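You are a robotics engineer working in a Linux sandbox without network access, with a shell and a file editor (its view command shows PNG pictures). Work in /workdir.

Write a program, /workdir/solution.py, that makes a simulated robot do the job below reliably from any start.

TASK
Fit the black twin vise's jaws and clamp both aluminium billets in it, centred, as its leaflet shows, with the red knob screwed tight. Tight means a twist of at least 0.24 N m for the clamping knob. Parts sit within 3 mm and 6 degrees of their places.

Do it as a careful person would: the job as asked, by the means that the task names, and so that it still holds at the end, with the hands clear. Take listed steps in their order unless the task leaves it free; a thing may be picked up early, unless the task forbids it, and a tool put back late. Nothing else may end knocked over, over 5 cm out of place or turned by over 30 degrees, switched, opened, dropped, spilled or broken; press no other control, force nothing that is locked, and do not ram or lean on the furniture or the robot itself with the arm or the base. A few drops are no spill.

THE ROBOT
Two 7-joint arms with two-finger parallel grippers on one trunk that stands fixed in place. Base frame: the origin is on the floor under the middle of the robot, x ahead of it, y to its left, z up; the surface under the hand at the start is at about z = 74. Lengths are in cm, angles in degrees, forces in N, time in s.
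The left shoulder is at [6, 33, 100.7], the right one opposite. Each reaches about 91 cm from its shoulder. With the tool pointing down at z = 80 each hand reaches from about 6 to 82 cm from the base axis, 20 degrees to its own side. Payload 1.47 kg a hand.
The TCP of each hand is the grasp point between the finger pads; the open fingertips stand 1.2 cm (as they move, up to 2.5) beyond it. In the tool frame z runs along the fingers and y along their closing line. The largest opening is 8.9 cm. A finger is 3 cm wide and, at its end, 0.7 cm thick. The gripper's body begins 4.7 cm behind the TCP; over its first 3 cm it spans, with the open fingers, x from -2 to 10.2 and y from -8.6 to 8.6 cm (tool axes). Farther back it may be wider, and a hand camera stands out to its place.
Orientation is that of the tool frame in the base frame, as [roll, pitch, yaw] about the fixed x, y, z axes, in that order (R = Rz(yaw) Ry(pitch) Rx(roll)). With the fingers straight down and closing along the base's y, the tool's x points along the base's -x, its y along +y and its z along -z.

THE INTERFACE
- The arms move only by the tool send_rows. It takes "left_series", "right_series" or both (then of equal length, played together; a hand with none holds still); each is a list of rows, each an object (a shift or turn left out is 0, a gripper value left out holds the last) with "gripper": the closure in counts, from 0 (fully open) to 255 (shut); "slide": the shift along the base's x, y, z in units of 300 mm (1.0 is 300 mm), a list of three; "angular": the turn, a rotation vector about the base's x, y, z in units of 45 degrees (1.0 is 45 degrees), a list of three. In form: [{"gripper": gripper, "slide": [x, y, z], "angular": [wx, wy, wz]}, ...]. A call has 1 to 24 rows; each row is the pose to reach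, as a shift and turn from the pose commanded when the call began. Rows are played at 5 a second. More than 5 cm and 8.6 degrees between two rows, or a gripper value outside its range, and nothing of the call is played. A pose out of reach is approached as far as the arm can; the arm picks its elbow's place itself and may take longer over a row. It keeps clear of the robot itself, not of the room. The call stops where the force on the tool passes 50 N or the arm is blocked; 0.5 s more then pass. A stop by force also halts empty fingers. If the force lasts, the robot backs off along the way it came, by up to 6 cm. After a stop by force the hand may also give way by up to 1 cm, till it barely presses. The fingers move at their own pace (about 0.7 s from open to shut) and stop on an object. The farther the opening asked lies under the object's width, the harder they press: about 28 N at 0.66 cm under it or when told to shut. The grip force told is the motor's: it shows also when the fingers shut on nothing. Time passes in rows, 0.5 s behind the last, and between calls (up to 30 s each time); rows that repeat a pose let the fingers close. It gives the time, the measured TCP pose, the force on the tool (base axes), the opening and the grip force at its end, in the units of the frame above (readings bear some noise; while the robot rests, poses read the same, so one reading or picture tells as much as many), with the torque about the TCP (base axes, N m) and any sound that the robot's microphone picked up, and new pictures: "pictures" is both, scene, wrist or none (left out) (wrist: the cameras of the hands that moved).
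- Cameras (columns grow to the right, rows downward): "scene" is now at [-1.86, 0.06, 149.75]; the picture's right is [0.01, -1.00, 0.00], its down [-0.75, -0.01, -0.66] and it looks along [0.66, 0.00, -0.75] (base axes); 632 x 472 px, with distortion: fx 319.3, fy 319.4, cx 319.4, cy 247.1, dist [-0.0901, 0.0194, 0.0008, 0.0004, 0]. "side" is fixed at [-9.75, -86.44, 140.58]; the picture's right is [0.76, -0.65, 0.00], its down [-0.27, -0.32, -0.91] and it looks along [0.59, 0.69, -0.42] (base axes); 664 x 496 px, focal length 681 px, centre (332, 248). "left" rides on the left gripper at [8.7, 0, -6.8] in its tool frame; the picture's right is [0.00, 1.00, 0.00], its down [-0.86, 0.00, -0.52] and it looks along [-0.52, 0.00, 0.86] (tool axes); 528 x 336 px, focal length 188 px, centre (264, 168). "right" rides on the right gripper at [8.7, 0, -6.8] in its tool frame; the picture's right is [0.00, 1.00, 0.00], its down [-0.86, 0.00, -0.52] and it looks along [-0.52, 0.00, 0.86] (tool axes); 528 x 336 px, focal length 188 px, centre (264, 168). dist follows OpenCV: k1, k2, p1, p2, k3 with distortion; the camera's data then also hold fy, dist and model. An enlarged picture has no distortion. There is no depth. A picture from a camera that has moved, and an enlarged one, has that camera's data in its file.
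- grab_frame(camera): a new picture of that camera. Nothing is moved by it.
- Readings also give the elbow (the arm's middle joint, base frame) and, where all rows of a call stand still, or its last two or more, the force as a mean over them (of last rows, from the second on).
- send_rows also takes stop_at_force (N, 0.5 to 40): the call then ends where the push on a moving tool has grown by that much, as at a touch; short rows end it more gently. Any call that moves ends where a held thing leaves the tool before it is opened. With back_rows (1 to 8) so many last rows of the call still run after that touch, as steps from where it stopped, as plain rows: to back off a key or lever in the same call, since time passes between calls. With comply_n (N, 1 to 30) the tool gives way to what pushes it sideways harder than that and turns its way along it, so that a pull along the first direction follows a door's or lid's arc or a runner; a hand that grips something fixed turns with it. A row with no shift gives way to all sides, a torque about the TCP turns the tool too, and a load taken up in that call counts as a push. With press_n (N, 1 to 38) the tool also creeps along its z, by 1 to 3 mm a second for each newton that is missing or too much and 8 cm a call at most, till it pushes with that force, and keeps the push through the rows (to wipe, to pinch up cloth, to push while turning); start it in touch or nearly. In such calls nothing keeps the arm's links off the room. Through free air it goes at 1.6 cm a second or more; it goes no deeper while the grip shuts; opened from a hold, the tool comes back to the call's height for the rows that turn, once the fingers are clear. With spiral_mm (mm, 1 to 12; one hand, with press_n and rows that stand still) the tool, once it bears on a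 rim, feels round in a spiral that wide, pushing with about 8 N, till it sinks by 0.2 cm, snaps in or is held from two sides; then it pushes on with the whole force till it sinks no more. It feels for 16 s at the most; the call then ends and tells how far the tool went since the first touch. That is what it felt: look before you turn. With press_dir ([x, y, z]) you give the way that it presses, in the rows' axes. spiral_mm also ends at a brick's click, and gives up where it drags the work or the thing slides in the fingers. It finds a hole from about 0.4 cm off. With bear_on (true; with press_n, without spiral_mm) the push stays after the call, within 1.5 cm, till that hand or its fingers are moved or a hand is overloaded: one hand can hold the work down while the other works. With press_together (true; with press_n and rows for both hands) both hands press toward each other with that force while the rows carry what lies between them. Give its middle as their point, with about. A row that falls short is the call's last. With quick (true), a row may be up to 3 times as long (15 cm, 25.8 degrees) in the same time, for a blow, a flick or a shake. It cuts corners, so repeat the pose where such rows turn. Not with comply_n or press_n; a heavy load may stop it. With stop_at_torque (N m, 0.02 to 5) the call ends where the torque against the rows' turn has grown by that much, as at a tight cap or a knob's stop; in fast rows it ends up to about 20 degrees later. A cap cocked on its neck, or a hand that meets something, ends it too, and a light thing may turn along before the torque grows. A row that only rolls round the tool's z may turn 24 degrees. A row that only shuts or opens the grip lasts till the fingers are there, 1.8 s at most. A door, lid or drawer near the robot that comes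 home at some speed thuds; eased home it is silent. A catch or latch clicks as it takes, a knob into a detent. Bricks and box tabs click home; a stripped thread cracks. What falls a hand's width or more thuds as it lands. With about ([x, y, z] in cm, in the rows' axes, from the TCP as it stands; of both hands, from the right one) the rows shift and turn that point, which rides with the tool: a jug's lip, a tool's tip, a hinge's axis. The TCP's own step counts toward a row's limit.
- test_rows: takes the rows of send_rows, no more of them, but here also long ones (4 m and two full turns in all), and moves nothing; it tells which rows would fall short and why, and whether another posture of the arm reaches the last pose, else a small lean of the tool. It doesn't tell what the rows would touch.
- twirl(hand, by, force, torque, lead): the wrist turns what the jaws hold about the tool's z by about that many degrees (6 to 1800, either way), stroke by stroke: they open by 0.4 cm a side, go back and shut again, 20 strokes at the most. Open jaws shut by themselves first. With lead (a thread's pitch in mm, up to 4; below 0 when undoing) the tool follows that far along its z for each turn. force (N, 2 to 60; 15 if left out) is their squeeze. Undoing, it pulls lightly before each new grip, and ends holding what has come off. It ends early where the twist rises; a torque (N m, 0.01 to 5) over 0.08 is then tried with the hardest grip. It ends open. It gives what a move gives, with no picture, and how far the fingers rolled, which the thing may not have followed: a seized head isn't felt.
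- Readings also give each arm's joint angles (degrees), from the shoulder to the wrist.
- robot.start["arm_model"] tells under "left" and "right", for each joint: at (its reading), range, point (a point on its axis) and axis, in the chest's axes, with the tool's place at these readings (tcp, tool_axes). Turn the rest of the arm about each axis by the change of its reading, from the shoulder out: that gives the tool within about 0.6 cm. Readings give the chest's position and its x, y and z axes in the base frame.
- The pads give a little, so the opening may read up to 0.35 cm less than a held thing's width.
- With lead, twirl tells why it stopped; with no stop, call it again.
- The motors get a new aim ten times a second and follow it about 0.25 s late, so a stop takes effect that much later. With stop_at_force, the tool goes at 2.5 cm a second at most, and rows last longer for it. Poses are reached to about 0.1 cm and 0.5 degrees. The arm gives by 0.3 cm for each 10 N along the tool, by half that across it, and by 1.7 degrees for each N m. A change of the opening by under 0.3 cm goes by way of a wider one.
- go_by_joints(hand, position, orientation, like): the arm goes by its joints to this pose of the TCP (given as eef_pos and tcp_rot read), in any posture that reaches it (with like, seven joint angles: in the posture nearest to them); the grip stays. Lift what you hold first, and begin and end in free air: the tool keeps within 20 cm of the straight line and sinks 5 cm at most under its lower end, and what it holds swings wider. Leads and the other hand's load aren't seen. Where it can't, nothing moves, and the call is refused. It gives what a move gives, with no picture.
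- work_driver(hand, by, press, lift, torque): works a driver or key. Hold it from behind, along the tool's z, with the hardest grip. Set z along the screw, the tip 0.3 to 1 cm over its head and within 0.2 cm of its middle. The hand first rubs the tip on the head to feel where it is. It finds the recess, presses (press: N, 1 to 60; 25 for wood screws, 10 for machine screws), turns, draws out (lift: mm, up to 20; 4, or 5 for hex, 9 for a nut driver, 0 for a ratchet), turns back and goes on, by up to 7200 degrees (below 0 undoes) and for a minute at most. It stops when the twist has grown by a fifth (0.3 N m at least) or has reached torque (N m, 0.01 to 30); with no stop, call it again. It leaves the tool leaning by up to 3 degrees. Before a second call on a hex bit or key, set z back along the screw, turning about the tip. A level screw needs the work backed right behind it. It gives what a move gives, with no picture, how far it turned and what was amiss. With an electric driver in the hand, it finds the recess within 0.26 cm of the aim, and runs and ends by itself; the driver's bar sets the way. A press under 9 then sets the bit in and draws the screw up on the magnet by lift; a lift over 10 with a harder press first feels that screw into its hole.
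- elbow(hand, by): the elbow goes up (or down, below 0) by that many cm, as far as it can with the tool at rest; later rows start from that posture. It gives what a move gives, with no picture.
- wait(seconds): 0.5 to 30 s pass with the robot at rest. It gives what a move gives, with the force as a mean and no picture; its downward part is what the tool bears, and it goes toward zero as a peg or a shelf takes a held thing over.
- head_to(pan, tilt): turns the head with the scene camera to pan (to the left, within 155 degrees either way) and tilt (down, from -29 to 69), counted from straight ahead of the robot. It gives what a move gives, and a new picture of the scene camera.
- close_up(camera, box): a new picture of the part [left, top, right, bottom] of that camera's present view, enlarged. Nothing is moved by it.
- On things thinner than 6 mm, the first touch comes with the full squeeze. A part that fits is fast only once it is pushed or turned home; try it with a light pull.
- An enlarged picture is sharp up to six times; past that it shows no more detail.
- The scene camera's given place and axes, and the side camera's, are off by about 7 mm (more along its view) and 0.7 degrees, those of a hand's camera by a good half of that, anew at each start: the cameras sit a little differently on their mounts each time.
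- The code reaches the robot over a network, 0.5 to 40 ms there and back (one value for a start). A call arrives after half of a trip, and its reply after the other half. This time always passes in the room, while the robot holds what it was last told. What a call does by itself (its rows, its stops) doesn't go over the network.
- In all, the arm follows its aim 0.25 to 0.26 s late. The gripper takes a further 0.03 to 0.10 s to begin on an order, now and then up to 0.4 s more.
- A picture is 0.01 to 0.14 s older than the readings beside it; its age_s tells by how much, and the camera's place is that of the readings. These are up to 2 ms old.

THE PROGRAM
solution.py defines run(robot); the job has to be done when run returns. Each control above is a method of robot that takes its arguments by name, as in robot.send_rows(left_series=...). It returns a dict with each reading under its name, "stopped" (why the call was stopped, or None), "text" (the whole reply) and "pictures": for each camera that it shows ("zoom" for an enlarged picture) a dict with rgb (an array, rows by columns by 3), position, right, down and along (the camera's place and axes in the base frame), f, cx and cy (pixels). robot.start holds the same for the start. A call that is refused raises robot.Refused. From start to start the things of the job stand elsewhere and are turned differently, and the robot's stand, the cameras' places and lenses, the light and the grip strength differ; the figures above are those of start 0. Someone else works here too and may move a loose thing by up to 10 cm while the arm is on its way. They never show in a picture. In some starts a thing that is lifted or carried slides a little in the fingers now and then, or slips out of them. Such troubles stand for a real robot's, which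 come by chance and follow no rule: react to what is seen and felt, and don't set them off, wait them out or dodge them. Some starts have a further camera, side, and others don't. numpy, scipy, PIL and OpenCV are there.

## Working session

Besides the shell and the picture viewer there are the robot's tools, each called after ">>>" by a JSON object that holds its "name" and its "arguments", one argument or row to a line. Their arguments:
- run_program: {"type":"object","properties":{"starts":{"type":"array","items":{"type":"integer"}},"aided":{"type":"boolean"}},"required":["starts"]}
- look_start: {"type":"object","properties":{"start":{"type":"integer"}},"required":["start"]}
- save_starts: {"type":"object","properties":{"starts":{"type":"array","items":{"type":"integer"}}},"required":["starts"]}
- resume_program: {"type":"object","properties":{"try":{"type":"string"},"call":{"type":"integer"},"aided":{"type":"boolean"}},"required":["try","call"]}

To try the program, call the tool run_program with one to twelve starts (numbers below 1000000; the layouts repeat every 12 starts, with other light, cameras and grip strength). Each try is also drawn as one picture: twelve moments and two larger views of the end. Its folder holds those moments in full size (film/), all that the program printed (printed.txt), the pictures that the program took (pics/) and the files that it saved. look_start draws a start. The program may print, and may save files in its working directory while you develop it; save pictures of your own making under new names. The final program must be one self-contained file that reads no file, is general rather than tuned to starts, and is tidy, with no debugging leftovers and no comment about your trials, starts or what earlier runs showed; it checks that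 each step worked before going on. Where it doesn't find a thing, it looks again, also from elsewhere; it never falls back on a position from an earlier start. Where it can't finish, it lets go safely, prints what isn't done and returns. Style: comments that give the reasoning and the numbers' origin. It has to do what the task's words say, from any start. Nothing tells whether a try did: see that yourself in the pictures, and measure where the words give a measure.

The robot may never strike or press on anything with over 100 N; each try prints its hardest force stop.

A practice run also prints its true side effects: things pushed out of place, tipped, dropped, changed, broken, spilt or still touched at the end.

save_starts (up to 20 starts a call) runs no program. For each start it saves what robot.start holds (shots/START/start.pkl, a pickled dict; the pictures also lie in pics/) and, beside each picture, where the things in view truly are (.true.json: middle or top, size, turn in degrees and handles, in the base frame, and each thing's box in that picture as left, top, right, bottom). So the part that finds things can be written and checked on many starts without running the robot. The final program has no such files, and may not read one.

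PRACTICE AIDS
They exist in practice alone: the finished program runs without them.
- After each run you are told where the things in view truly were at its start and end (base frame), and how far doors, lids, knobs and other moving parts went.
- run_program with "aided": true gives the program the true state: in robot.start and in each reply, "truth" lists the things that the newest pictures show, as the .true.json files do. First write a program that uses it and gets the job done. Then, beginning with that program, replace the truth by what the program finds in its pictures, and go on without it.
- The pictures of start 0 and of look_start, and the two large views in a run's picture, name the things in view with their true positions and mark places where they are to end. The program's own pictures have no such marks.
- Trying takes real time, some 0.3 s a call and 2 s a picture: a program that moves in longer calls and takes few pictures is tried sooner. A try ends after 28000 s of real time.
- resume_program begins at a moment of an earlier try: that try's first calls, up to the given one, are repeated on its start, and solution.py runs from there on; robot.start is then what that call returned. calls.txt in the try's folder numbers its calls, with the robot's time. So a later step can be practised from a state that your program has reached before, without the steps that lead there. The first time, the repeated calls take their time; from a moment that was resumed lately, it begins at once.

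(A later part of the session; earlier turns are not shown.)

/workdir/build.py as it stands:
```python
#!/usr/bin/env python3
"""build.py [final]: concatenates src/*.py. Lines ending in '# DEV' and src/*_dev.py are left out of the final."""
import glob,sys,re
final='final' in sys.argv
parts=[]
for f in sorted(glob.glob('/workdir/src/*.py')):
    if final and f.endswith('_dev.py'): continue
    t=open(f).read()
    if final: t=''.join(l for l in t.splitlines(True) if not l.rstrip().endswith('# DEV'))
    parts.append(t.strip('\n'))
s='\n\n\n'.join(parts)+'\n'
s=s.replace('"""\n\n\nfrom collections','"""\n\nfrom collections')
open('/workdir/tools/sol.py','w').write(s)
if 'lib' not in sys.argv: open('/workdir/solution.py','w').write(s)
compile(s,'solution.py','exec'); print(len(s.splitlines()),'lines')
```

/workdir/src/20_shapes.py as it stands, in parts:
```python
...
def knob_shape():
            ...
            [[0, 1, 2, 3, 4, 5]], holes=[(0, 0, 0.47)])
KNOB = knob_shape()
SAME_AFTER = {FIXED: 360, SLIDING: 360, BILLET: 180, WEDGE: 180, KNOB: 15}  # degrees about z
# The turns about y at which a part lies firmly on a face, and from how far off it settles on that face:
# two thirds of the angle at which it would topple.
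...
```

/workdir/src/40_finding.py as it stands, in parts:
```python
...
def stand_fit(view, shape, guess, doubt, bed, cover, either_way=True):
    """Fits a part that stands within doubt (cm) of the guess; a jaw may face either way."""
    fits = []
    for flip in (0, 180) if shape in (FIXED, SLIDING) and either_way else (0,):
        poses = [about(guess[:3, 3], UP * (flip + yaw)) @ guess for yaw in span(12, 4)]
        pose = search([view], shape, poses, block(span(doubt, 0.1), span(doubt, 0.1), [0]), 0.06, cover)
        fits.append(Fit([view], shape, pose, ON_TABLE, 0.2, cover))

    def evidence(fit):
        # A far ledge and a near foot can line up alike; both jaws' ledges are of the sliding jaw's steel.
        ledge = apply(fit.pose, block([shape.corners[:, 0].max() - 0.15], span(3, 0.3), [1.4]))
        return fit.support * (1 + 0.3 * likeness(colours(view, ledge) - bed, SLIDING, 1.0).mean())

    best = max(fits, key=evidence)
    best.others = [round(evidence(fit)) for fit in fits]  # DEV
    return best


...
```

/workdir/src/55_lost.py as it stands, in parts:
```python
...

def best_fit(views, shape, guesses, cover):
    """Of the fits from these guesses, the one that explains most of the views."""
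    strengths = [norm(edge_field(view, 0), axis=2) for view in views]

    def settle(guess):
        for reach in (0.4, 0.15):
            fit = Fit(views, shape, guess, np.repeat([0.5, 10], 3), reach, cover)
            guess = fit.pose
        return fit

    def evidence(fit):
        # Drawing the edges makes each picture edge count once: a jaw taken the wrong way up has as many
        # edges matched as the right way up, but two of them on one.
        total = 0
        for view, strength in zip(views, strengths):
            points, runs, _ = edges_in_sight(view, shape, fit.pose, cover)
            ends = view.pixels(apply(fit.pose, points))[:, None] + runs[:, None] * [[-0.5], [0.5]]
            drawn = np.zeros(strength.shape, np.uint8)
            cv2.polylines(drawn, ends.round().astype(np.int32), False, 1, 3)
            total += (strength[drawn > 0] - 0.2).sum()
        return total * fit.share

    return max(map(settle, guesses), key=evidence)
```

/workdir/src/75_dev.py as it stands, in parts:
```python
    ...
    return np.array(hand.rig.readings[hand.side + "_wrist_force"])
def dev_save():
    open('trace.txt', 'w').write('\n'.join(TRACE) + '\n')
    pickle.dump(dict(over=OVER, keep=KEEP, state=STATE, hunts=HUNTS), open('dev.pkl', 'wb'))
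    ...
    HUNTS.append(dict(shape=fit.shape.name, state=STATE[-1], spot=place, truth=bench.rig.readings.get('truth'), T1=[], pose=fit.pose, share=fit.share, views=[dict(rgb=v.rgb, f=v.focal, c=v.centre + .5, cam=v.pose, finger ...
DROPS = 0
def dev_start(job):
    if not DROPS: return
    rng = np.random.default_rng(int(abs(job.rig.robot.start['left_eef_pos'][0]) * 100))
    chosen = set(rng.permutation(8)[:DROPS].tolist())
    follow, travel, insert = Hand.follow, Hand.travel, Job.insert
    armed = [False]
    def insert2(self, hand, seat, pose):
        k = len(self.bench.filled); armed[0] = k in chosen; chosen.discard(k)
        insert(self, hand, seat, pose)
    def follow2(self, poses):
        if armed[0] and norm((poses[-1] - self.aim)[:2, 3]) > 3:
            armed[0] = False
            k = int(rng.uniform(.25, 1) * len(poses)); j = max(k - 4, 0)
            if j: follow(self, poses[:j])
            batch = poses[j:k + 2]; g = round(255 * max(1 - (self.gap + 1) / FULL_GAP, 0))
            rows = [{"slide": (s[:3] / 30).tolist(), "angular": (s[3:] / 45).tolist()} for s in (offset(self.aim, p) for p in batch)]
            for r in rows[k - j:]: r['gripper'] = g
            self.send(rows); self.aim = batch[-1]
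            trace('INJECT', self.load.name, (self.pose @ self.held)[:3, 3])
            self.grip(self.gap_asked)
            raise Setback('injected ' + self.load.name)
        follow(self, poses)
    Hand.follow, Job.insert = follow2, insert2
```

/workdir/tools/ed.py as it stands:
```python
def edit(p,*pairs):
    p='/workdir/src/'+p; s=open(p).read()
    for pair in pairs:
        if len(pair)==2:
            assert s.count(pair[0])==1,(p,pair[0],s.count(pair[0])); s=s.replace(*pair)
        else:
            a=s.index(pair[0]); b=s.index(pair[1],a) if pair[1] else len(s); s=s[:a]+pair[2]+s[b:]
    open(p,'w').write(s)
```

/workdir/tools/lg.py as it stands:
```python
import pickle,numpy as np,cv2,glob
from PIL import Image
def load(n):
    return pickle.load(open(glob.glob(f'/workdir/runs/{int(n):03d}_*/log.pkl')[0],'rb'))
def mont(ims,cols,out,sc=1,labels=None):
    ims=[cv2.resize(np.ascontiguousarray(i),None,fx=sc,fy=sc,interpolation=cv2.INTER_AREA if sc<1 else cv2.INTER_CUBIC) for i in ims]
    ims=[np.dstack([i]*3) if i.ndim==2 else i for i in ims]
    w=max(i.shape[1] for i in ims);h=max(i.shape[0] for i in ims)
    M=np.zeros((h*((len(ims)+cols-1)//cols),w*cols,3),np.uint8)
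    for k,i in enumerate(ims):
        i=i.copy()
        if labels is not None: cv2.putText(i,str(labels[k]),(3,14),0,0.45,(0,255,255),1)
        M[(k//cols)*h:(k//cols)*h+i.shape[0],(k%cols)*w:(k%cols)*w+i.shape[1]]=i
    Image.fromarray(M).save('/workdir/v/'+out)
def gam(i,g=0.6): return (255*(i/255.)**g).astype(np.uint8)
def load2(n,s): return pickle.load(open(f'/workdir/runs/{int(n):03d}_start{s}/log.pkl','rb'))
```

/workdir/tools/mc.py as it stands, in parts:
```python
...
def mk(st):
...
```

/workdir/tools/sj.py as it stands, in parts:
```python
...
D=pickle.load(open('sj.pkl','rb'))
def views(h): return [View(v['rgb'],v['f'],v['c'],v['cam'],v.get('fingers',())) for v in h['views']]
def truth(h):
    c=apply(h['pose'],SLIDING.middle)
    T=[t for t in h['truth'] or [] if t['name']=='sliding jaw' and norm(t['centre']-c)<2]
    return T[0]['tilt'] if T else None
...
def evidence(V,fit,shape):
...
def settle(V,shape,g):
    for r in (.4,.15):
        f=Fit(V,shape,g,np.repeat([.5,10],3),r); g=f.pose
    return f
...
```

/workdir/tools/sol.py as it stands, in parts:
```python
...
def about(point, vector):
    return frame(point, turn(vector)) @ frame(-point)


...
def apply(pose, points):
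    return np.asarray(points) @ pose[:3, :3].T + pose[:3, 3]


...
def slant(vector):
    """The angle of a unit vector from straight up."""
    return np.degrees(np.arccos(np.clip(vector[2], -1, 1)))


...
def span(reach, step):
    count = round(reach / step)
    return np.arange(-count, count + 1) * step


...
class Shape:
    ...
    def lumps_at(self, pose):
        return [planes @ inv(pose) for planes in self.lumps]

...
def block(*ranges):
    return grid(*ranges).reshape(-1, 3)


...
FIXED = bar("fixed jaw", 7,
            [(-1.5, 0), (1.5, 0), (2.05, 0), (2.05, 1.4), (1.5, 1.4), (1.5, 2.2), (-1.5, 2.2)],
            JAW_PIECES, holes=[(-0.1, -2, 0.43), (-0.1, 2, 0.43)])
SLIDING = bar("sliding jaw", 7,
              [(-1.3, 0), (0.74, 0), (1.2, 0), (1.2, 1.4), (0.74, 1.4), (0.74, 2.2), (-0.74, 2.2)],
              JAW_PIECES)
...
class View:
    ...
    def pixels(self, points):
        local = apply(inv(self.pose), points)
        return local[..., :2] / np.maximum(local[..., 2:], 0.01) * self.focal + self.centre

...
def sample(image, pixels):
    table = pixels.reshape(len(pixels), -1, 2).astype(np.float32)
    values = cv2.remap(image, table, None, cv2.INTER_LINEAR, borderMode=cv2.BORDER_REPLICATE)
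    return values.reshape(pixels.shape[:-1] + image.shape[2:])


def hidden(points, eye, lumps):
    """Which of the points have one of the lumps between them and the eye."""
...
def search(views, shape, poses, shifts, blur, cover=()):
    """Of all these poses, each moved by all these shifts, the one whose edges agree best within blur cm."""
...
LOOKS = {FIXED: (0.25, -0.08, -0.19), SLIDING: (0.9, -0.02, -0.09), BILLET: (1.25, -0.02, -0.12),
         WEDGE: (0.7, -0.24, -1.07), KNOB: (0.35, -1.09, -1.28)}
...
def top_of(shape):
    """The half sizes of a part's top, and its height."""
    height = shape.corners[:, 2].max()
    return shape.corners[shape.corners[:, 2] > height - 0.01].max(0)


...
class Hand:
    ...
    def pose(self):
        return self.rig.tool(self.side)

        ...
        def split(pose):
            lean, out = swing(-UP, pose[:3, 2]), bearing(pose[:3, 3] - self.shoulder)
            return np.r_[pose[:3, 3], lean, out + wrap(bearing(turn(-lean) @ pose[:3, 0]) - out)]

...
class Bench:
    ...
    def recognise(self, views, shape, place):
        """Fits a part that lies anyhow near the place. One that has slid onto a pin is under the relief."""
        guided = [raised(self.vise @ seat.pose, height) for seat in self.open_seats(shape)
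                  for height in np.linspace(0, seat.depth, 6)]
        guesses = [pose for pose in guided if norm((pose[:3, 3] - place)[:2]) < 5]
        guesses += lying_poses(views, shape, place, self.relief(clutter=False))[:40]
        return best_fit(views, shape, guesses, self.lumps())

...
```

```bash
cd /workdir/tools; python3 - <<'E'
from ed import edit
edit('55_lost.py',
('def best_fit(','''def shows_teeth(views, shape, pose):
    """Whether a jaw with this pose shows the row of teeth, 0.6 cm apart, that it has over its ledge."""
    row, ripple = apply(pose, block([top_of(shape)[0]], span(3, 0.3), [1.8])), 0
    for view in views:
        if not hidden(row, view.pose[:3, 3], shape.lumps_at(pose)).all():
            bends = np.diff(np.log(sample(view.tones, view.pixels(row)).mean(1)), 2)
            ripple += abs(bends[::2].mean() - bends[1::2].mean()) / 8
    return ripple > 0.03  # in four views, teeth give twice this, a smooth face under half of it


def best_fit('''),
('''        return total * fit.share
''','''        # A sliding jaw on its back has, within 2 mm, the outline of an upright one. Its teeth tell which.
        if shape is SLIDING and shows_teeth(views, shape, fit.pose):
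            total *= 1.4
        return total * fit.share
'''))
E
cd ..; python3 build.py; cd tools; cat > sj5.py <<'E'
from sj import *
from mc import mk
from multiprocessing import Pool
def go(i):
    h=D[i][1]; b=mk(h['state']).bench; V=views(h); f=b.recognise(V,SLIDING,h['spot'])
    return i,truth(h),round(slant(f.pose[:,2])),round(f.share,2),shows_teeth(V,SLIDING,f.pose)
with Pool(2) as P:
    for r in P.map(go,[0,1,3,5,6,33,36,40,41,42,45,46,47,49,51,52]): print(*r)
E
OMP_NUM_THREADS=1 python3 sj5.py
```

```text
1789 lines
0 90 90 0.79 False
1 128 126 0.78 False
3 14 14 0.71 True
5 180 179 0.83 False
6 104 105 0.73 True
33 None 1 0.79 True
36 None 1 0.84 True
40 None 127 0.78 False
41 None 179 0.82 False
42 None 105 0.74 True
45 104 103 0.75 True
46 104 102 0.73 True
47 4 4 0.83 True
49 180 179 0.81 False
51 104 103 0.72 True
52 0 1 0.83 True
```

```bash
cd /workdir/tools; grep -hE "tilt [0-9]+/[0-9]+" ../runs/021_*/trace.txt | python3 -c "
import sys,re
for l in sys.stdin:
    a,b=map(int,re.search(r'tilt (\d+)/(\d+)',l).groups())
    if abs(a-b)>8 and not ('billet' in l) and ('hunt' in l or 'placed' in l): print(l.strip()[:130])"; cat > fj.py <<'E'
from sj import *
F=[]
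for f in sorted(glob.glob('/workdir/runs/0*/dev.pkl')):
    try: d=pickle.load(open(f,'rb'))
    except Exception: continue
    for h in d.get('hunts',[]):
        if h['shape']=='fixed jaw' and h['share']>.6: F.append((f.split('/')[3],h))
for n,h in F:
    V=views(h); out=[]; c=apply(h['pose'],FIXED.middle)
    for L in (np.eye(4),about(FIXED.middle,(180,0,0)),about(FIXED.middle,(0,180,0)),about(FIXED.middle,(0,0,180))):
        f=settle(V,FIXED,h['pose']@L); out.append('%3.0f %.2f %4.0f %d|'%(slant(f.pose[:,2]),f.share,evidence(V,f,FIXED),shows_teeth(V,FIXED,f.pose)))
    print(n,[t['tilt'] for t in h['truth'] or [] if t['name']=='fixed jaw' and norm(t['centre']-c)<2],*out)
E
python3 fj.py
```

```text
280 367s hunt sliding jaw [53.   -9.   74.96] 0.70 [53.12 -8.99 75.18] err [ 0.12 -0.09  0.18] tilt 104/0
318 449s placed 1 sliding jaw 0.78 [-0.03  0.02  0.01  0.28 -1.95 -0.25] err [0.03 0.21 0.11] tilt 104/2
395 552s placed 4 sliding jaw 0.70 [ 0.09 -0.01  0.14 -0.04 -0.63 -0.67] err [0.   0.06 0.25] tilt 104/1
193 226s hunt sliding jaw [61.75  4.   76.03] 0.38 [65.02  4.55 83.8 ] err [-2.08 15.55  0.5 ] tilt 0/67
213 284s hunt sliding jaw [ 62.5  -12.75  77.63] 0.42 [ 66.07 -11.03  83.64] err [-1.03 -0.03  0.34] tilt 0/72
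487 668s hunt brass wedge [61.75  4.   76.03] 0.39 [65.21  1.41 86.85] err [-1.39 -1.19  0.35] tilt 0/173
506 726s hunt brass wedge [ 62.5  -12.75  77.63] 0.27 [ 65.2  -12.06  83.8 ] err [ -1.4  -14.66  -2.7 ] tilt 0/99
527 781s hunt brass wedge [79.13  2.72 75.63] 0.28 [75.2   2.05 74.95] err [  8.6   -0.55 -11.55] tilt 0/91
548 838s hunt brass wedge [76.48 -5.99 76.03] 0.22 [74.19 -7.68 76.45] err [  7.59 -10.28 -10.05] tilt 0/115
566 890s hunt brass wedge [76.48  0.01 76.03] 0.30 [73.41  3.48 78.03] err [ 6.81  0.88 -8.47] tilt 0/96
583 941s hunt brass wedge [ 76.47 -11.99  76.03] 0.26 [ 74.62 -11.34  76.63] err [  8.02 -13.94  -9.87] tilt 0/59
602 997s hunt brass wedge [76.49  6.01 76.03] 0.32 [74.07  3.61 75.93] err [  7.47   1.01 -10.57] tilt 0/119
619 1051s hunt brass wedge [67.98 -5.98 82.03] 0.38 [66.68 -2.75 82.84] err [ 0.08 -5.35 -3.66] tilt 0/135
283 420s hunt sliding jaw [ 59.   -23.    75.17] 0.71 [ 59.68 -23.6   75.1 ] err [ 0.08 -0.1   0.1 ] tilt 104/1
313 481s placed 1 sliding jaw 0.71 [-0.15  0.01  0.06 -0.22 -1.05 -0.1 ] err [0.02 0.34 0.1 ] tilt 104/1
015_start120 [90]  90 0.71 6525 1|  90 0.49 2570 0|  90 0.55 3329 0|  88 0.56 3289 0|
015_start120 [0]   1 0.80 7626 1| 178 0.75 6259 0| 179 0.47 2389 0|   1 0.39 1647 0|
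015_start124 [0]   1 0.86 7161 1| 179 0.78 5750 0| 179 0.50 2169 0|   2 0.43 1514 0|
015_start124 [0]   1 0.84 7286 1| 180 0.77 5808 0| 177 0.53 2491 0|   1 0.41 1543 0|
015_start124 [0]   1 0.83 7467 1| 179 0.75 6054 0| 179 0.48 2408 0|   2 0.45 1832 0|
016_start242 []   2 0.80 6671 1| 179 0.74 5486 0| 179 0.48 2126 0|   1 0.44 1819 0|
016_start242 []   0 0.80 6627 1| 180 0.76 5686 0| 179 0.48 2130 0|   1 0.43 1698 0|
018_start361 []   1 0.81 6645 1| 179 0.74 5238 0| 179 0.51 2160 0|   1 0.42 1437 0|
018_start371 []   2 0.82 7296 1| 179 0.76 6129 0| 178 0.53 2541 0|   2 0.46 1851 0|
019_start370 []  90 0.82 7026 1|  89 0.58 2745 0|  88 0.65 3470 0|  90 0.57 2818 0|
021_start512 [180] 179 0.82 6529 0|   1 0.66 4851 0|   1 0.45 1900 0| 180 0.54 2783 0|
021_start512 [90]  90 0.82 7309 1|  89 0.57 2679 0|  89 0.60 3221 0|  89 0.58 3140 0|
021_start512 [0]   1 0.83 6980 1| 178 0.67 4882 0| 177 0.52 2294 0|   3 0.42 1509 0|
021_start515 [180] 180 0.82 6993 0|   1 0.75 5839 0|   1 0.53 2758 0| 178 0.57 3111 0|
021_start515 [129] 128 0.80 6148 0|  52 0.82 5659 0|  52 0.49 2256 0| 129 0.48 2123 0|
021_start515 [0]   2 0.82 8140 1| 178 0.70 5974 0| 165 0.51 2970 0|   3 0.43 1732 0|
021_start516 [180] 179 0.82 6574 0|   0 0.74 5863 0|   2 0.48 2265 0| 179 0.53 2892 0|
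021_start516 [90]  90 0.81 7606 1|  90 0.57 2880 0|  89 0.60 3365 0|  89 0.60 3478 0|
021_start516 [0]   1 0.84 7528 1| 178 0.74 5919 0| 178 0.48 2332 0|   2 0.43 1691 0|
021_start517 [0]   1 0.82 6191 1| 179 0.73 4745 0| 180 0.49 1940 0|   2 0.38 1259 0|
021_start517 [180] 179 0.76 6540 0|   2 0.66 5201 0|   2 0.49 2428 0| 178 0.48 2514 0|
021_start517 [129] 129 0.75 5623 0|  51 0.75 5024 0|  54 0.43 1724 0| 128 0.47 1988 0|
021_start517 [0]   1 0.84 7601 1| 179 0.71 5520 0| 178 0.47 2100 0|   2 0.38 1433 0|
021_start517 [0]   1 0.77 6900 1| 180 0.65 4999 0| 179 0.46 2062 0|   0 0.39 1586 0|
```

```bash
cd /workdir/tools; python3 - <<'E'
from ed import edit
edit('55_lost.py',
('''        # A sliding jaw on its back has, within 2 mm, the outline of an upright one. Its teeth tell which.
        if shape is SLIDING and shows''','''        # A sliding jaw on its back has, within 2 mm, the outline of an upright one. The teeth tell which.
        if shape in JAWS and shows'''))
edit('20_shapes.py',('KNOB = knob_shape()\n','KNOB = knob_shape()\nJAWS = (FIXED, SLIDING)\n'))
edit('40_finding.py',('shape in (FIXED, SLIDING) and','shape in JAWS and'))
E
cd ..; python3 build.py; grep -v found runs/021_start513/trace.txt | awk '/INJECT brass/{p=1} p' | cut -c1-150 | head -16
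```

```text
1790 lines
455 639s INJECT brass wedge [67.33 -0.37 86.04]
456 640s SETBACK injected brass wedge [('aluminium billet', [68.1, 2.0, 83.1], 180)]
487 668s hunt brass wedge [61.75  4.   76.03] 0.39 [65.21  1.41 86.85] err [-1.39 -1.19  0.35] tilt 0/173
506 726s hunt brass wedge [ 62.5  -12.75  77.63] 0.27 [ 65.2  -12.06  83.8 ] err [ -1.4  -14.66  -2.7 ] tilt 0/99
527 781s hunt brass wedge [79.13  2.72 75.63] 0.28 [75.2   2.05 74.95] err [  8.6   -0.55 -11.55] tilt 0/91
548 838s hunt brass wedge [76.48 -5.99 76.03] 0.22 [74.19 -7.68 76.45] err [  7.59 -10.28 -10.05] tilt 0/115
566 890s hunt brass wedge [76.48  0.01 76.03] 0.30 [73.41  3.48 78.03] err [ 6.81  0.88 -8.47] tilt 0/96
583 941s hunt brass wedge [ 76.47 -11.99  76.03] 0.26 [ 74.62 -11.34  76.63] err [  8.02 -13.94  -9.87] tilt 0/59
602 997s hunt brass wedge [76.49  6.01 76.03] 0.32 [74.07  3.61 75.93] err [  7.47   1.01 -10.57] tilt 0/119
619 1051s hunt brass wedge [67.98 -5.98 82.03] 0.38 [66.68 -2.75 82.84] err [ 0.08 -5.35 -3.66] tilt 0/135
633 1100s hunt brass wedge [67.98  0.02 82.03] 0.76 [66.59  2.6  86.54] err [-0.01 -0.    0.04] tilt 0/1
656 1149s placed 4 sliding jaw 0.62 [-0.13 -0.06 -0.07  0.64  2.61  0.38] err [ 0.05 -0.11 -0.04] tilt 0/3
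656 1149s placed 4 aluminium billet 0.78 [-0.1  -0.1  -0.   -0.45 -0.06  0.02] err [-0.02  0.04  0.07] tilt 180/0
656 1149s placed 4 aluminium billet 0.64 [-0.1  -0.09 -0.03 -0.54  0.16 -0.02] err [-0.   -0.01  0.05] tilt 0/1
656 1149s plan brass wedge 6.48 0 5.00 19.58 [66.57  2.61 84.94] [67.98 -2.98 80.53] 0.00
663 1163s close 0.78 [44] [ 0.06  0.03 -0.02 -0.05 -0.    0.09]
```

```bash
cd /workdir/tools; python3 - <<'E'
from ed import edit
edit('75_dev.py',('DROPS = 0','DROPS = 2'),
('    chosen = set(rng.permutation(8)[:DROPS].tolist())\n','    chosen = set(rng.permutation(8)[:DROPS].tolist()) | {2, 3}\n    JOB.append(job)\n'),
('def dev_save():\n','''JOB = []
def dev_save():
    for job in JOB: print('tilts', [t['tilt'] for t in job.rig.readings.get('truth') or [] if t['name'] in [s.name for s in LOOKS]] if job.rig.view('scene') else 0)
'''))
E
cd ..; python3 build.py
```

```text
1793 lines
```

>>> {"name": "run_program", "arguments": {
  "starts": [530,531,532,533,535,538],
  "aided": true
}}

```text
start 530: the program ran to its end; ended at 1284 s after 710 calls; force stops 0; side effects: none; picture: runs/024_start530/film.png
truly, at the start (base frame, cm): fixed jaw middle [60.6, 11.2, 75.1], turned -68.0 degrees; sliding jaw middle [59.9, 22.2, 75.1], turned -97.0 degrees; aluminium billet middle [70.4, 13.5, 75.7], turned -9.0 degrees; fixed jaw middle [58.6, -20.7, 75.1], turned 102.0 degrees; sliding jaw middle [72.8, -21.5, 75.1], turned 90.0 degrees; aluminium billet middle [76.0, -14.9, 75.7], turned -2.0 degrees; brass wedge middle [78.9, 26.1, 75.6], turned -78.0 degrees; clamping knob middle [70.2, -30.7, 75.8], turned -122.0 degrees; twist drill middle [64.9, 31.0, 79.2], turned -90.0 degrees; gold collet middle [64.9, 37.0, 76.0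], turned -90.0 degrees; ruby stylus middle [71.1, 31.0, 78.6], turned -90.0 degrees
truly, at the end (base frame, cm): fixed jaw middle [68.0, 5.7, 81.1], turned 90.0 degrees; sliding jaw middle [68.0, -0.9, 81.1], turned 90.0 degrees; aluminium billet middle [68.1, 2.2, 83.1], turned 90.0 degrees; fixed jaw middle [68.0, -11.7, 81.1], turned -90.0 degrees; sliding jaw middle [68.0, -5.1, 81.1], turned -90.0 degrees; aluminium billet middle [68.0, -8.2, 83.1], turned -90.0 degrees; brass wedge middle [68.0, -3.0, 81.8], turned -90.0 degrees; clamping knob middle [68.0, -3.0, 85.2], turned 178.0 degrees; collet chuck middle [67.5, 69.5, 80.9], turned -50.0 degrees; gold collet middle [64.9, 37.0, 76.0], turned -90.0 degrees; twist drill middle [64.9, 31.0, 79.2], turned -90.0 degrees
Setback: the fixed jaw is not where it was seen
Setback: injected sliding jaw
Setback: injected sliding jaw
Setback: injected aluminium billet
Done: both billets are clamped and the knob is tight.
tilts [0, 0, 0, 0, 0, 180, 0, 0]

start 531: the program ran to its end; ended at 1263 s after 740 calls; force stops 0; side effects: none; picture: runs/024_start531/film.png
truly, at the start (base frame, cm): fixed jaw middle [57.7, 2.7, 75.1], turned -116.0 degrees; sliding jaw middle [53.1, 15.4, 75.1], turned -72.0 degrees; aluminium billet middle [78.7, 13.8, 75.7], turned -27.0 degrees; fixed jaw middle [61.9, -21.9, 75.1], turned 97.0 degrees; sliding jaw middle [57.3, -30.2, 75.1], turned 99.0 degrees; aluminium billet middle [75.5, -21.1, 75.7], turned -22.0 degrees; brass wedge middle [68.4, 12.2, 75.6], turned -99.0 degrees; clamping knob middle [76.8, -30.4, 75.8], turned -109.0 degrees; twist drill middle [64.9, 31.0, 79.2], turned -90.0 degrees; ruby stylus middle [71.1, 31.0, 78.6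], turned -90.0 degrees; gold collet middle [64.9, 37.0, 76.0], turned -90.0 degrees; collet nut middle [71.1, 36.8, 77.1], turned -90.0 degrees
truly, at the end (base frame, cm): fixed jaw middle [68.0, 5.7, 81.1], turned 90.0 degrees; sliding jaw middle [68.0, -5.1, 81.1], turned -90.0 degrees; aluminium billet middle [68.0, 2.2, 83.1], turned -90.0 degrees; fixed jaw middle [68.0, -11.7, 81.1], turned -90.0 degrees; sliding jaw middle [68.0, -0.9, 81.1], turned 90.0 degrees; aluminium billet middle [68.0, -8.2, 83.1], turned 90.0 degrees; brass wedge middle [68.1, -3.0, 81.8], turned -90.0 degrees; clamping knob middle [68.0, -3.0, 85.2], turned 107.0 degrees; collet chuck middle [67.5, 69.5, 80.9], turned -50.0 degrees; gold collet middle [64.9, 37.0, 76.0], turned -90.0 degrees; twist drill middle [64.9, 31.0, 79.2], turned -90.0 degrees
Setback: injected fixed jaw
Setback: injected sliding jaw
Setback: injected sliding jaw
Setback: the sliding jaw is not where it was seen
Setback: injected clamping knob
Done: both billets are clamped and the knob is tight.
tilts [0, 0, 0, 0, 0, 0, 0, 0]

start 532: the program ran to its end; ended at 1255 s after 808 calls; force stops 0; side effects: none; picture: runs/024_start532/film.png
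truly, at the start (base frame, cm): fixed jaw middle [56.7, 11.5, 75.1], turned -87.0 degrees; sliding jaw middle [70.0, 22.7, 75.1], turned -59.0 degrees; aluminium billet middle [75.2, 14.2, 75.7], turned 19.0 degrees; fixed jaw middle [57.3, -16.3, 75.1], turned 64.0 degrees; sliding jaw middle [69.3, -21.7, 75.1], turned 116.0 degrees; aluminium billet middle [78.8, -20.9, 75.7], turned 34.0 degrees; brass wedge middle [66.1, 11.6, 75.6], turned -83.0 degrees; clamping knob middle [71.6, -30.4, 75.8], turned -93.0 degrees; twist drill middle [64.9, 31.0, 79.2], turned -90.0 degrees; gold collet middle [64.9, 37.0, 76.0], turned -90.0 degrees; ruby stylus middle [71.1, 31.0, 78.6], turned -90.0 degrees; collet nut middle [71.1, 36.8, 77.1], turned -90.0 degrees
truly, at the end (base frame, cm): fixed jaw middle [68.0, 5.7, 81.1], turned 90.0 degrees; sliding jaw middle [68.0, -0.9, 81.1], turned 90.0 degrees; aluminium billet middle [67.9, 2.2, 83.1], turned -90.0 degrees; fixed jaw middle [68.0, -11.7, 81.1], turned -90.0 degrees; sliding jaw middle [68.0, -5.1, 81.1], turned -90.0 degrees; aluminium billet middle [68.0, -8.2, 83.1], turned 90.0 degrees; brass wedge middle [67.9, -3.0, 81.8], turned -90.0 degrees; clamping knob middle [68.0, -3.0, 85.2], turned 140.0 degrees; collet chuck middle [67.5, 69.5, 80.9], turned -50.0 degrees; gold collet middle [64.9, 37.0, 76.0], turned -90.0 degrees
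Setback: injected sliding jaw
Setback: injected sliding jaw
Setback: injected brass wedge
Done: both billets are clamped and the knob is tight.
tilts [0, 0, 0, 0, 0, 0, 0, 0]

start 533: the program ran to its end; ended at 1144 s after 654 calls; force stops 0; side effects: none; picture: runs/024_start533/film.png
truly, at the start (base frame, cm): fixed jaw middle [64.2, 14.6, 75.1], turned -85.0 degrees; sliding jaw middle [53.0, 9.9, 75.1], turned -80.0 degrees; aluminium billet middle [74.0, 13.6, 75.7], turned 25.0 degrees; fixed jaw middle [62.8, -16.5, 75.1], turned 54.0 degrees; sliding jaw middle [54.6, -29.0, 75.1], turned 116.0 degrees; aluminium billet middle [79.2, -17.9, 75.7], turned 4.0 degrees; brass wedge middle [74.6, 25.0, 75.6], turned -88.0 degrees; clamping knob middle [72.7, -28.5, 75.8], turned -66.0 degrees; twist drill middle [64.9, 31.0, 79.2], turned -90.0 degrees; gold collet middle [64.9, 37.0, 76.0], turned -90.0 degrees; ruby stylus middle [71.1, 31.0, 78.6], turned -90.0 degrees
truly, at the end (base frame, cm): fixed jaw middle [68.0, 5.7, 81.1], turned 90.0 degrees; sliding jaw middle [68.0, -5.1, 81.1], turned -90.0 degrees; aluminium billet middle [68.0, 2.2, 83.1], turned -90.0 degrees; fixed jaw middle [68.0, -11.7, 81.1], turned -90.0 degrees; sliding jaw middle [68.0, -0.9, 81.1], turned 90.0 degrees; aluminium billet middle [68.1, -8.2, 83.1], turned 90.0 degrees; brass wedge middle [68.1, -3.0, 81.8], turned 90.0 degrees; clamping knob middle [68.0, -3.0, 85.2], turned -16.0 degrees; collet chuck middle [67.5, 69.5, 80.9], turned -50.0 degrees; gold collet middle [64.9, 37.0, 76.0], turned -90.0 degrees
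Setback: injected sliding jaw
Setback: injected sliding jaw
Setback: injected aluminium billet
Done: both billets are clamped and the knob is tight.
tilts [0, 0, 0, 0, 0, 0, 0, 0]

start 535: the program ran to its end; ended at 503 s after 359 calls; force stops 0; side effects: none; picture: runs/024_start535/film.png
truly, at the start (base frame, cm): fixed jaw middle [59.5, 12.1, 75.1], turned -76.0 degrees; sliding jaw middle [64.7, 20.8, 75.1], turned -73.0 degrees; aluminium billet middle [74.1, 13.2, 75.7], turned -7.0 degrees; fixed jaw middle [52.2, -16.2, 75.1], turned 76.0 degrees; sliding jaw middle [77.3, -20.4, 75.1], turned 108.0 degrees; aluminium billet middle [79.6, -10.7, 75.7], turned 29.0 degrees; brass wedge middle [75.8, 23.1, 75.6], turned -92.0 degrees; clamping knob middle [67.1, -23.5, 75.8], turned -81.0 degrees; twist drill middle [64.9, 31.0, 79.2], turned -90.0 degrees; gold collet middle [64.9, 37.0, 76.0], turned -90.0 degrees; ruby stylus middle [71.1, 31.0, 78.6], turned -90.0 degrees; collet nut middle [71.1, 36.8, 77.1], turned -90.0 degrees
truly, at the end (base frame, cm): fixed jaw middle [68.0, 5.7, 81.1], turned 90.0 degrees; sliding jaw middle [68.0, -1.0, 81.1], turned 90.0 degrees; aluminium billet middle [74.1, 13.2, 75.7], turned -7.0 degrees; fixed jaw middle [68.0, -11.7, 81.1], turned -90.0 degrees; sliding jaw middle [77.1, -13.1, 75.1], turned -143.0 degrees; aluminium billet middle [80.6, -10.1, 75.7], turned 28.0 degrees; brass wedge middle [75.8, 23.1, 75.6], turned -92.0 degrees; clamping knob middle [67.1, -23.5, 75.8], turned -81.0 degrees; collet chuck middle [67.5, 69.5, 80.9], turned -50.0 degrees; gold collet middle [64.9, 37.0, 76.0], turned -90.0 degrees
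Setback: injected fixed jaw
Setback: injected sliding jaw
Setback: injected sliding jaw
Not done: no hand can get at the sliding jaw. Still to fit: sliding jaw, aluminium billet, brass wedge, clamping knob
tilts [0, 0, 0, 0, 0, 0, 0, 0]

start 538: the program ran to its end; ended at 1367 s after 726 calls; force stops 0; side effects: none; picture: runs/024_start538/film.png
truly, at the start (base frame, cm): fixed jaw middle [59.9, 12.5, 75.1], turned -77.0 degrees; sliding jaw middle [60.5, 22.2, 75.1], turned -63.0 degrees; aluminium billet middle [79.0, 15.7, 75.7], turned -5.0 degrees; fixed jaw middle [55.7, -14.4, 75.1], turned 111.0 degrees; sliding jaw middle [62.9, -29.0, 75.1], turned 124.0 degrees; aluminium billet middle [72.5, -19.4, 75.7], turned -33.0 degrees; brass wedge middle [74.0, 24.9, 75.6], turned -108.0 degrees; clamping knob middle [74.6, -29.9, 75.8], turned -80.0 degrees; twist drill middle [64.9, 31.0, 79.2], turned -90.0 degrees; gold collet middle [64.9, 37.0, 76.0], turned -90.0 degrees; ruby stylus middle [71.1, 31.0, 78.6], turned -90.0 degrees; collet nut middle [71.1, 36.8, 77.1], turned -90.0 degrees
truly, at the end (base frame, cm): fixed jaw middle [68.0, 5.7, 81.1], turned 90.0 degrees; sliding jaw middle [68.0, -0.9, 81.1], turned 90.0 degrees; aluminium billet middle [68.1, 2.2, 83.1], turned -90.0 degrees; fixed jaw middle [68.0, -11.7, 81.1], turned -90.0 degrees; sliding jaw middle [68.0, -5.1, 81.1], turned -90.0 degrees; aluminium billet middle [68.0, -8.2, 83.1], turned 90.0 degrees; brass wedge middle [68.0, -3.0, 81.8], turned 90.0 degrees; clamping knob middle [68.0, -3.0, 85.2], turned -56.0 degrees; collet chuck middle [67.5, 69.5, 80.9], turned -50.0 degrees; gold collet middle [64.9, 37.0, 76.0], turned -90.0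 degrees
Setback: injected sliding jaw
Setback: injected sliding jaw
Setback: injected brass wedge
Done: both billets are clamped and the knob is tight.
tilts [0, 0, 0, 0, 0, 0, 0, 0]
```

```bash
cd /workdir && sed -i 's/^DROPS = .*/DROPS = 0/' src/75_dev.py && python3 build.py final && wc -l solution.py src/*.py && grep -n "trace\|dev_\|DEV" solution.py; cat build.py
```

```text
1699 lines
  1699 solution.py
    11 src/00_doc.py
    92 src/10_geometry.py
   196 src/20_shapes.py
   153 src/30_vision.py
   107 src/40_finding.py
    40 src/45_calibration.py
    92 src/50_relief.py
    91 src/55_lost.py
   168 src/60_grasps.py
   209 src/70_robot.py
    71 src/75_dev.py
   271 src/80_bench.py
   269 src/90_job.py
  3469 total
#!/usr/bin/env python3
"""build.py [final]: concatenates src/*.py. Lines ending in '# DEV' and src/*_dev.py are left out of the final."""
import glob,sys,re
final='final' in sys.argv
parts=[]
for f in sorted(glob.glob('/workdir/src/*.py')):
    if final and f.endswith('_dev.py'): continue
    t=open(f).read()
    if final: t=''.join(l for l in t.splitlines(True) if not l.rstrip().endswith('# DEV'))
    parts.append(t.strip('\n'))
s='\n\n\n'.join(parts)+'\n'
s=s.replace('"""\n\n\nfrom collections','"""\n\nfrom collections')
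open('/workdir/tools/sol.py','w').write(s)
if 'lib' not in sys.argv: open('/workdir/solution.py','w').write(s)
compile(s,'solution.py','exec'); print(len(s.splitlines()),'lines')
```

```bash
cd /workdir && cat src/90_job.py
```

```text
# ---------------------------------------------------------------------------
# The job
# ---------------------------------------------------------------------------

class Job:
    HOVER = 6.0   # height of the close look over a grasp
    REGRIP = 3.0  # what setting a part down on the way costs, beside the two grasps
    TEETER = 4.0  # and what more it costs to let go of it on an edge

    def __init__(self, robot):
        self.rig = Rig(robot)
        self.hands = [Hand(self.rig, side) for side in ("left", "right")]
        self.shoulders = [hand.shoulder for hand in self.hands]
        self.grasps = {shape: Grasps(shape) for shape in LOOKS}
        self.bench = Bench(self.rig, self.hands)
        self.jolted = False  # whether a load has fallen or jammed since the fitted parts were last seen

    # -- planning -----------------------------------------------------------

    def plan(self, part, seats):
        """The first leg of the best way to one of the seats, over stops on the table if need be."""
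        grasps, relief = self.grasps[part.shape], self.bench.relief(part)
        start = Stop(grasps, part.pose, self.HOVER, relief, self.shoulders)
        grasps = grasps.pruned(np.isfinite(start.costs).any(0))
        start = Stop(grasps, part.pose, self.HOVER, relief, self.shoulders)
        ends = [Stop(grasps, self.bench.vise @ seat.pose, seat.depth + 1, relief, self.shoulders, seat)
                for seat in seats]
        if part.shape is KNOB:
            # Turning needs the tool on the knob's axis, and the fingertips above the billets.
            tips = grasps.poses[:, 2, 3] - tip_length(grasps.widths)
            ends[0].costs[:, (grasps.poses[:, 2, 2] > -0.999) | (tips < 1.9)] = np.inf
        onward = dict.fromkeys(ends, 0.0)

        def best_from(stop):
            legs = [Leg(grasps, stop, end, rest) for end, rest in onward.items()]
            return min(legs, key=lambda leg: leg.cost)

        if best_from(start).cost > 10:  # a roomy, upright grasp at both ends costs 2 to 8
            halts = [[Stop(grasps, pose, self.HOVER, relief, self.shoulders) for pose in poses]
                     for poses in self.free_places(part.shape, part.pose, relief)]
            for stops in halts * 3:  # a part on its head is righted by quarter turns
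                rest = best_from(stops[0]).cost + self.REGRIP
                onward.update(zip(stops, (rest, rest + self.TEETER, rest + self.TEETER)))
        return best_from(start)

    def free_places(self, shape, pose, relief):
        """Ways to set a part down on bare table, in easy reach and near the way from this pose.

        Each is the pose that it then lies in, and, if it has to be righted, tilted poses that settle to that.
        """
        cells = work_area(self.bench.table, 1.0).reshape(-1, 3)
        crowding = 4 * np.maximum(9 - relief.room(cells, self.bench.table), 0)
        detour = norm(cells - pose[:3, 3], axis=1) + norm(cells - self.bench.vise[:3, 3], axis=1)
        rolls = [(rest, rest - play, rest + play) for rest, play in RESTS[shape].items()]
        for shoulder in self.shoulders:
            strain = 4 * np.maximum(norm((cells - shoulder)[:, :2], axis=1) - ARM_REACH - 3, 0)
            place = cells[np.argmin(crowding + strain + 0.2 * detour)]
            for angles, yaw in product([(0,)] if upright(shape, pose) else rolls, range(0, 360, 45)):
                yield [level(*place, yaw) @ rolled(shape, angle) for angle in angles]

    # -- the part in the fingers --------------------------------------------

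    def measure_grasp(self, hand, part, leg):
        """How the part sits in the fingers, while it still lies there: its height is known then."""
        closing = hand.pose[:3, 1]
        along = np.cross(closing, UP) / norm(closing[:2])
        axes = np.c_[along, closing, np.cross(along, closing)]
        # The pads have centred it, or nearly: askew, they bear on its edges.
        loose = 0.005 + 0.04 * norm(skew(inv(leg.grasp)))
        depths = (apply(part.pose, part.shape.corners) - hand.pose[:3, 3]) @ closing
        planned = (apply(inv(leg.grasp), part.shape.corners))[:, 1]
        guess = frame(closing * (planned - depths).mean()) @ part.pose
        view = hand.look(apply(guess, part.shape.corners), 0.8)
        fit = Fit([view], part.shape, guess, (0.1, loose, 0.005, 0.05, 0.05, 0.05), 0.2 + loose, axes=axes)
        trace("grasp", fit.share, offset(inv(hand.pose) @ guess, inv(hand.pose) @ fit.pose)[:3], dev_truth(self, fit)); overlay(view, fit, [], hand)  # DEV
        hand.load, hand.held = part.shape, inv(hand.pose) @ fit.pose

    def measure_slip(self, hand):
        """Checks the load: its weight may have drawn it down the pads, or set it square with them."""
        shape, guess = hand.load, hand.pose @ hand.held
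        if not hand.holding:
            raise Setback(f"the {shape.name} has slipped out of the fingers")
        view = hand.look(apply(guess, shape.corners), 1.2)
        squaring = skew(hand.held)
        loose = 0.005 + 0.04 * norm(squaring)
        poses = [hand.pose @ frame(axes=turn(share * squaring)) @ hand.held for share in (0, 0.5, 1)]
        shifts = grid(span(loose, 0.05), span(1.0, 0.05) - 0.6).reshape(-1, 2) @ [hand.pose[:3, 1], UP]
        fit = Fit([view], shape, search([view], shape, poses, shifts, 0.05),
                  (0.03, loose, 0.2, 10 * loose, 0.7, 0.05), 0.2, axes=hand.pose[:3, :3])
        trace("held", fit.share, offset(hand.held, inv(hand.pose) @ fit.pose)[[0, 2, 4]], hand.gap, dev_truth(self, fit)); overlay(view, fit, [], hand)  # DEV
        change = offset(guess, fit.pose)
        if fit.share > 0.3 and (norm(change[:3]) > 0.12 or norm(change[3:]) > 2):  # less is noise
            hand.held = inv(hand.pose) @ fit.pose

    # -- handling -----------------------------------------------------------

    def take_hold(self, hand, part, leg):
        part.pose = leg.start
        hand.grip(leg.width + SLACK)
        hand.travel(raised(part.pose @ leg.grasp, self.HOVER), self.bench.relief())
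        self.bench.look_closely(hand, part)
        if hand.feel(part.pose @ leg.grasp, 6):
            raise Setback(f"the fingers met something at the {part.shape.name}")
        hand.grip(leg.width - SQUEEZE)
        trace("gripped", hand.gap, dev_force(hand), offset(hand.aim, hand.pose))  # DEV
        if abs(hand.gap - leg.width) > 0.45:  # the knob is 0.3 wider over its ribs
            raise Setback(f"the fingers did not close on the {part.shape.name} as they should")

    def lift(self, hand):
        hand.rise(4.5)  # over any other part, wherever it may have been moved
        if not hand.holding:
            raise Setback(f"the {hand.load.name} did not come along")

    def set_down(self, hand, pose):
        hand.travel(raised(pose, 2.0) @ inv(hand.held), self.bench.relief())
        self.measure_slip(hand)
        hand.go(raised(pose, 1.0) @ inv(hand.held), 1.0)
        hand.feel(raised(hand.aim, -2.0), 3, 0.25)
        part = Part(hand.load, pose)
        hand.release()
        if upright(part.shape, pose):
            self.bench.loose.append(part)
        else:
            self.bench.hunt([part.place])

    def insert(self, hand, seat, pose):
        """Lowers the load into its guides. They have less play than the aim is good for, 0.1 cm."""
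        def proud():
            return (hand.pose @ hand.held)[2, 3] - pose[2, 3] > seat.proud

        hand.travel(raised(pose, seat.entry + 1.2) @ inv(hand.held), self.bench.relief())
        for across in (0, 0.1, -0.1, 0.2, -0.2, 0.3, -0.3) if seat.shape is BILLET else (0, 0.1, -0.1):
            self.measure_slip(hand)
            tool = pose @ level(x=across) @ inv(hand.held)
            hand.go(raised(tool, seat.entry + 0.4), 1.0)
            touched = hand.feel(raised(tool, -0.6), 6, 0.25)
            trace("down", across, touched, offset(np.eye(4), inv(pose) @ hand.pose @ hand.held), dev_force(hand))  # DEV
            # Circling would drag a billet along the jaws, where nothing holds it.
            if proud() and hand.holding and seat.shape is not BILLET:
                hand.feel_round()
                trace("spiral", offset(np.eye(4), inv(pose) @ hand.pose @ hand.held), dev_force(hand))  # DEV
            if hand.holding and not proud():
                return
            hand.rise(raised(tool, seat.entry + 1.0)[2, 3] - hand.aim[2, 3])
        if seat.shape is BILLET:  # its sliding jaw may have been knocked forward
            self.bench.reopen(STEPS[1][STEPS[2].index(seat)])
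        raise Setback(f"the {seat.shape.name} does not go in")

    def adjust(self, hand, pose):
        """Slides a part that is already in its guides along them to this pose, and presses it down."""
        along = pose[:3, 1]
        hand.feel(frame(along * (along @ (pose - hand.pose @ hand.held)[:3, 3])) @ hand.aim, 12, 0.2)
        hand.feel(raised(hand.aim, -0.6), 6, 0.25)

    def tighten(self, hand):
        """Screws the knob down the M8 stud, to half again the twist that counts as tight."""
        hand.load = None
        for _ in range(5):  # a call makes up to three turns
            reply = self.rig.call("twirl", hand=hand.side, by=1800, force=25, torque=0.36, lead=1.25)
            hand.aim = hand.pose
            trace("twirl", reply.get("fingers rolled"), reply["stopped"], hand.pose[:3, 3], hand.gap)  # DEV
            if reply["stopped"]:
                break
        if "torque asked for" not in (reply["stopped"] or ""):
            raise Setback("the knob has not come tight")

    def bring(self, shape):
        """Brings a part of this shape into its seat, or one leg nearer to it."""
        dev_state(self.bench)  # DEV
        if not self.bench.parts(shape):
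            self.bench.survey()  # someone may just have been moving it
        if not self.bench.parts(shape):
            raise GiveUp(f"no {shape.name} is to be found")
        plans = [(part, self.plan(part, self.bench.open_seats(shape))) for part in self.bench.parts(shape)]
        # One that lies astray comes first: it may be in the other's way.
        part, leg = min(plans, key=lambda plan: plan[1].cost - 100 * plan[0].astray)
        trace("plan", shape.name, leg.cost, leg.hand, leg.width, slant(-(leg.start @ leg.grasp)[:3, 2]), leg.start[:3, 3], leg.end[:3, 3], slant(leg.end[:, 2]))  # DEV
        if not np.isfinite(leg.cost):
            raise GiveUp(f"no hand can get at the {shape.name}")
        hand, seat = self.hands[leg.hand], leg.seat
        self.hands[1 - leg.hand].park(self.bench.relief())
        try:
            self.take_hold(hand, part, leg)
        except Setback:
            self.bench.distrust(part, part.pose @ leg.grasp)
            raise
        self.bench.loose.remove(part)
        self.measure_grasp(hand, part, leg)
        if not seat:
            self.lift(hand)
            self.set_down(hand, leg.end)
            return
        if seat.guides(mismatch(shape, leg.end, part.pose)):
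            self.adjust(hand, leg.end)
        else:
            self.lift(hand)
            self.insert(hand, seat, leg.end @ frame(-seat.finish))
        if shape is SLIDING:  # back till it meets the collar
            hand.feel(frame(2.5 * leg.end[:3, :3] @ seat.finish) @ hand.aim, 5, 0.1)
            trace("slid", offset(np.eye(4), inv(leg.end) @ hand.pose @ hand.held), dev_force(hand))  # DEV
        if shape is KNOB:
            self.tighten(hand)
        hand.release()
        self.bench.check_seat(hand, seat)

    # -- setbacks -----------------------------------------------------------

    def put_back(self, hand):
        """Sets the load down on a free place on the table."""
        grasps, relief = self.grasps[hand.load].only(inv(hand.held), hand.gap), self.bench.relief()
        stops = [Stop(grasps, poses[0], 2, relief, [hand.shoulder])
                 for poses in self.free_places(hand.load, hand.pose @ hand.held, relief)]
        stop = min(stops, key=lambda stop: stop.costs[0, 0])
        self.set_down(hand, stop.poses[stop.choice[0, 0]])

    def free_hands(self):
        for hand in self.hands:
            if hand.load:
                self.jolted = True
            if hand.holding:
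                self.put_back(hand)
            elif not hand.parked:
                if hand.load:
                    self.bench.mishaps[hand.load] += 2
                hand.release()

    def run(self):
        self.bench.take_stock()
        setbacks, troubled = 0, False
        for _ in range(40):  # eight parts, most of them in one leg
            try:
                if troubled:
                    self.free_hands()
                self.bench.survey()
                if self.jolted and self.bench.filled:
                    self.bench.inspect(self.bench.filled[-3:])  # they hide and shield the earlier ones
                troubled = self.jolted = False
                if not self.bench.wanted():
                    return
                self.bring(self.bench.wanted()[0])
            except (Setback, self.rig.robot.Refused) as setback:
                print("Setback:", setback)
                trace("SETBACK", setback, [(t["name"], t["centre"], t["tilt"]) for t in self.rig.readings.get("truth", []) if t.get("tilt") and t["name"] in [s.name for s in LOOKS]])  # DEV
                setbacks, troubled = setbacks + 1, True
                if setbacks > 16:
                    break
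        raise GiveUp("too many tries have failed")

    def stand_down(self):
        """Sets down what is held and takes the hands clear, as far as that can be done."""
        if self.bench.clutter is None:  # nothing has been touched yet
            return
        with suppress(Setback, self.rig.robot.Refused):
            self.free_hands()
            for hand in self.hands:
                hand.park(self.bench.relief())


def run(robot):
    job = Job(robot)
    dev_start(job)  # DEV
    try:
        job.run()
        print("Done: both billets are clamped and the knob is tight.")
    except (GiveUp, Setback, robot.Refused) as reason:
        job.stand_down()
        print(f"Not done: {reason}. Still to fit:", ", ".join(shape.name for shape in job.bench.wanted()))
    finally:  # DEV
        dev_save()  # DEV
```

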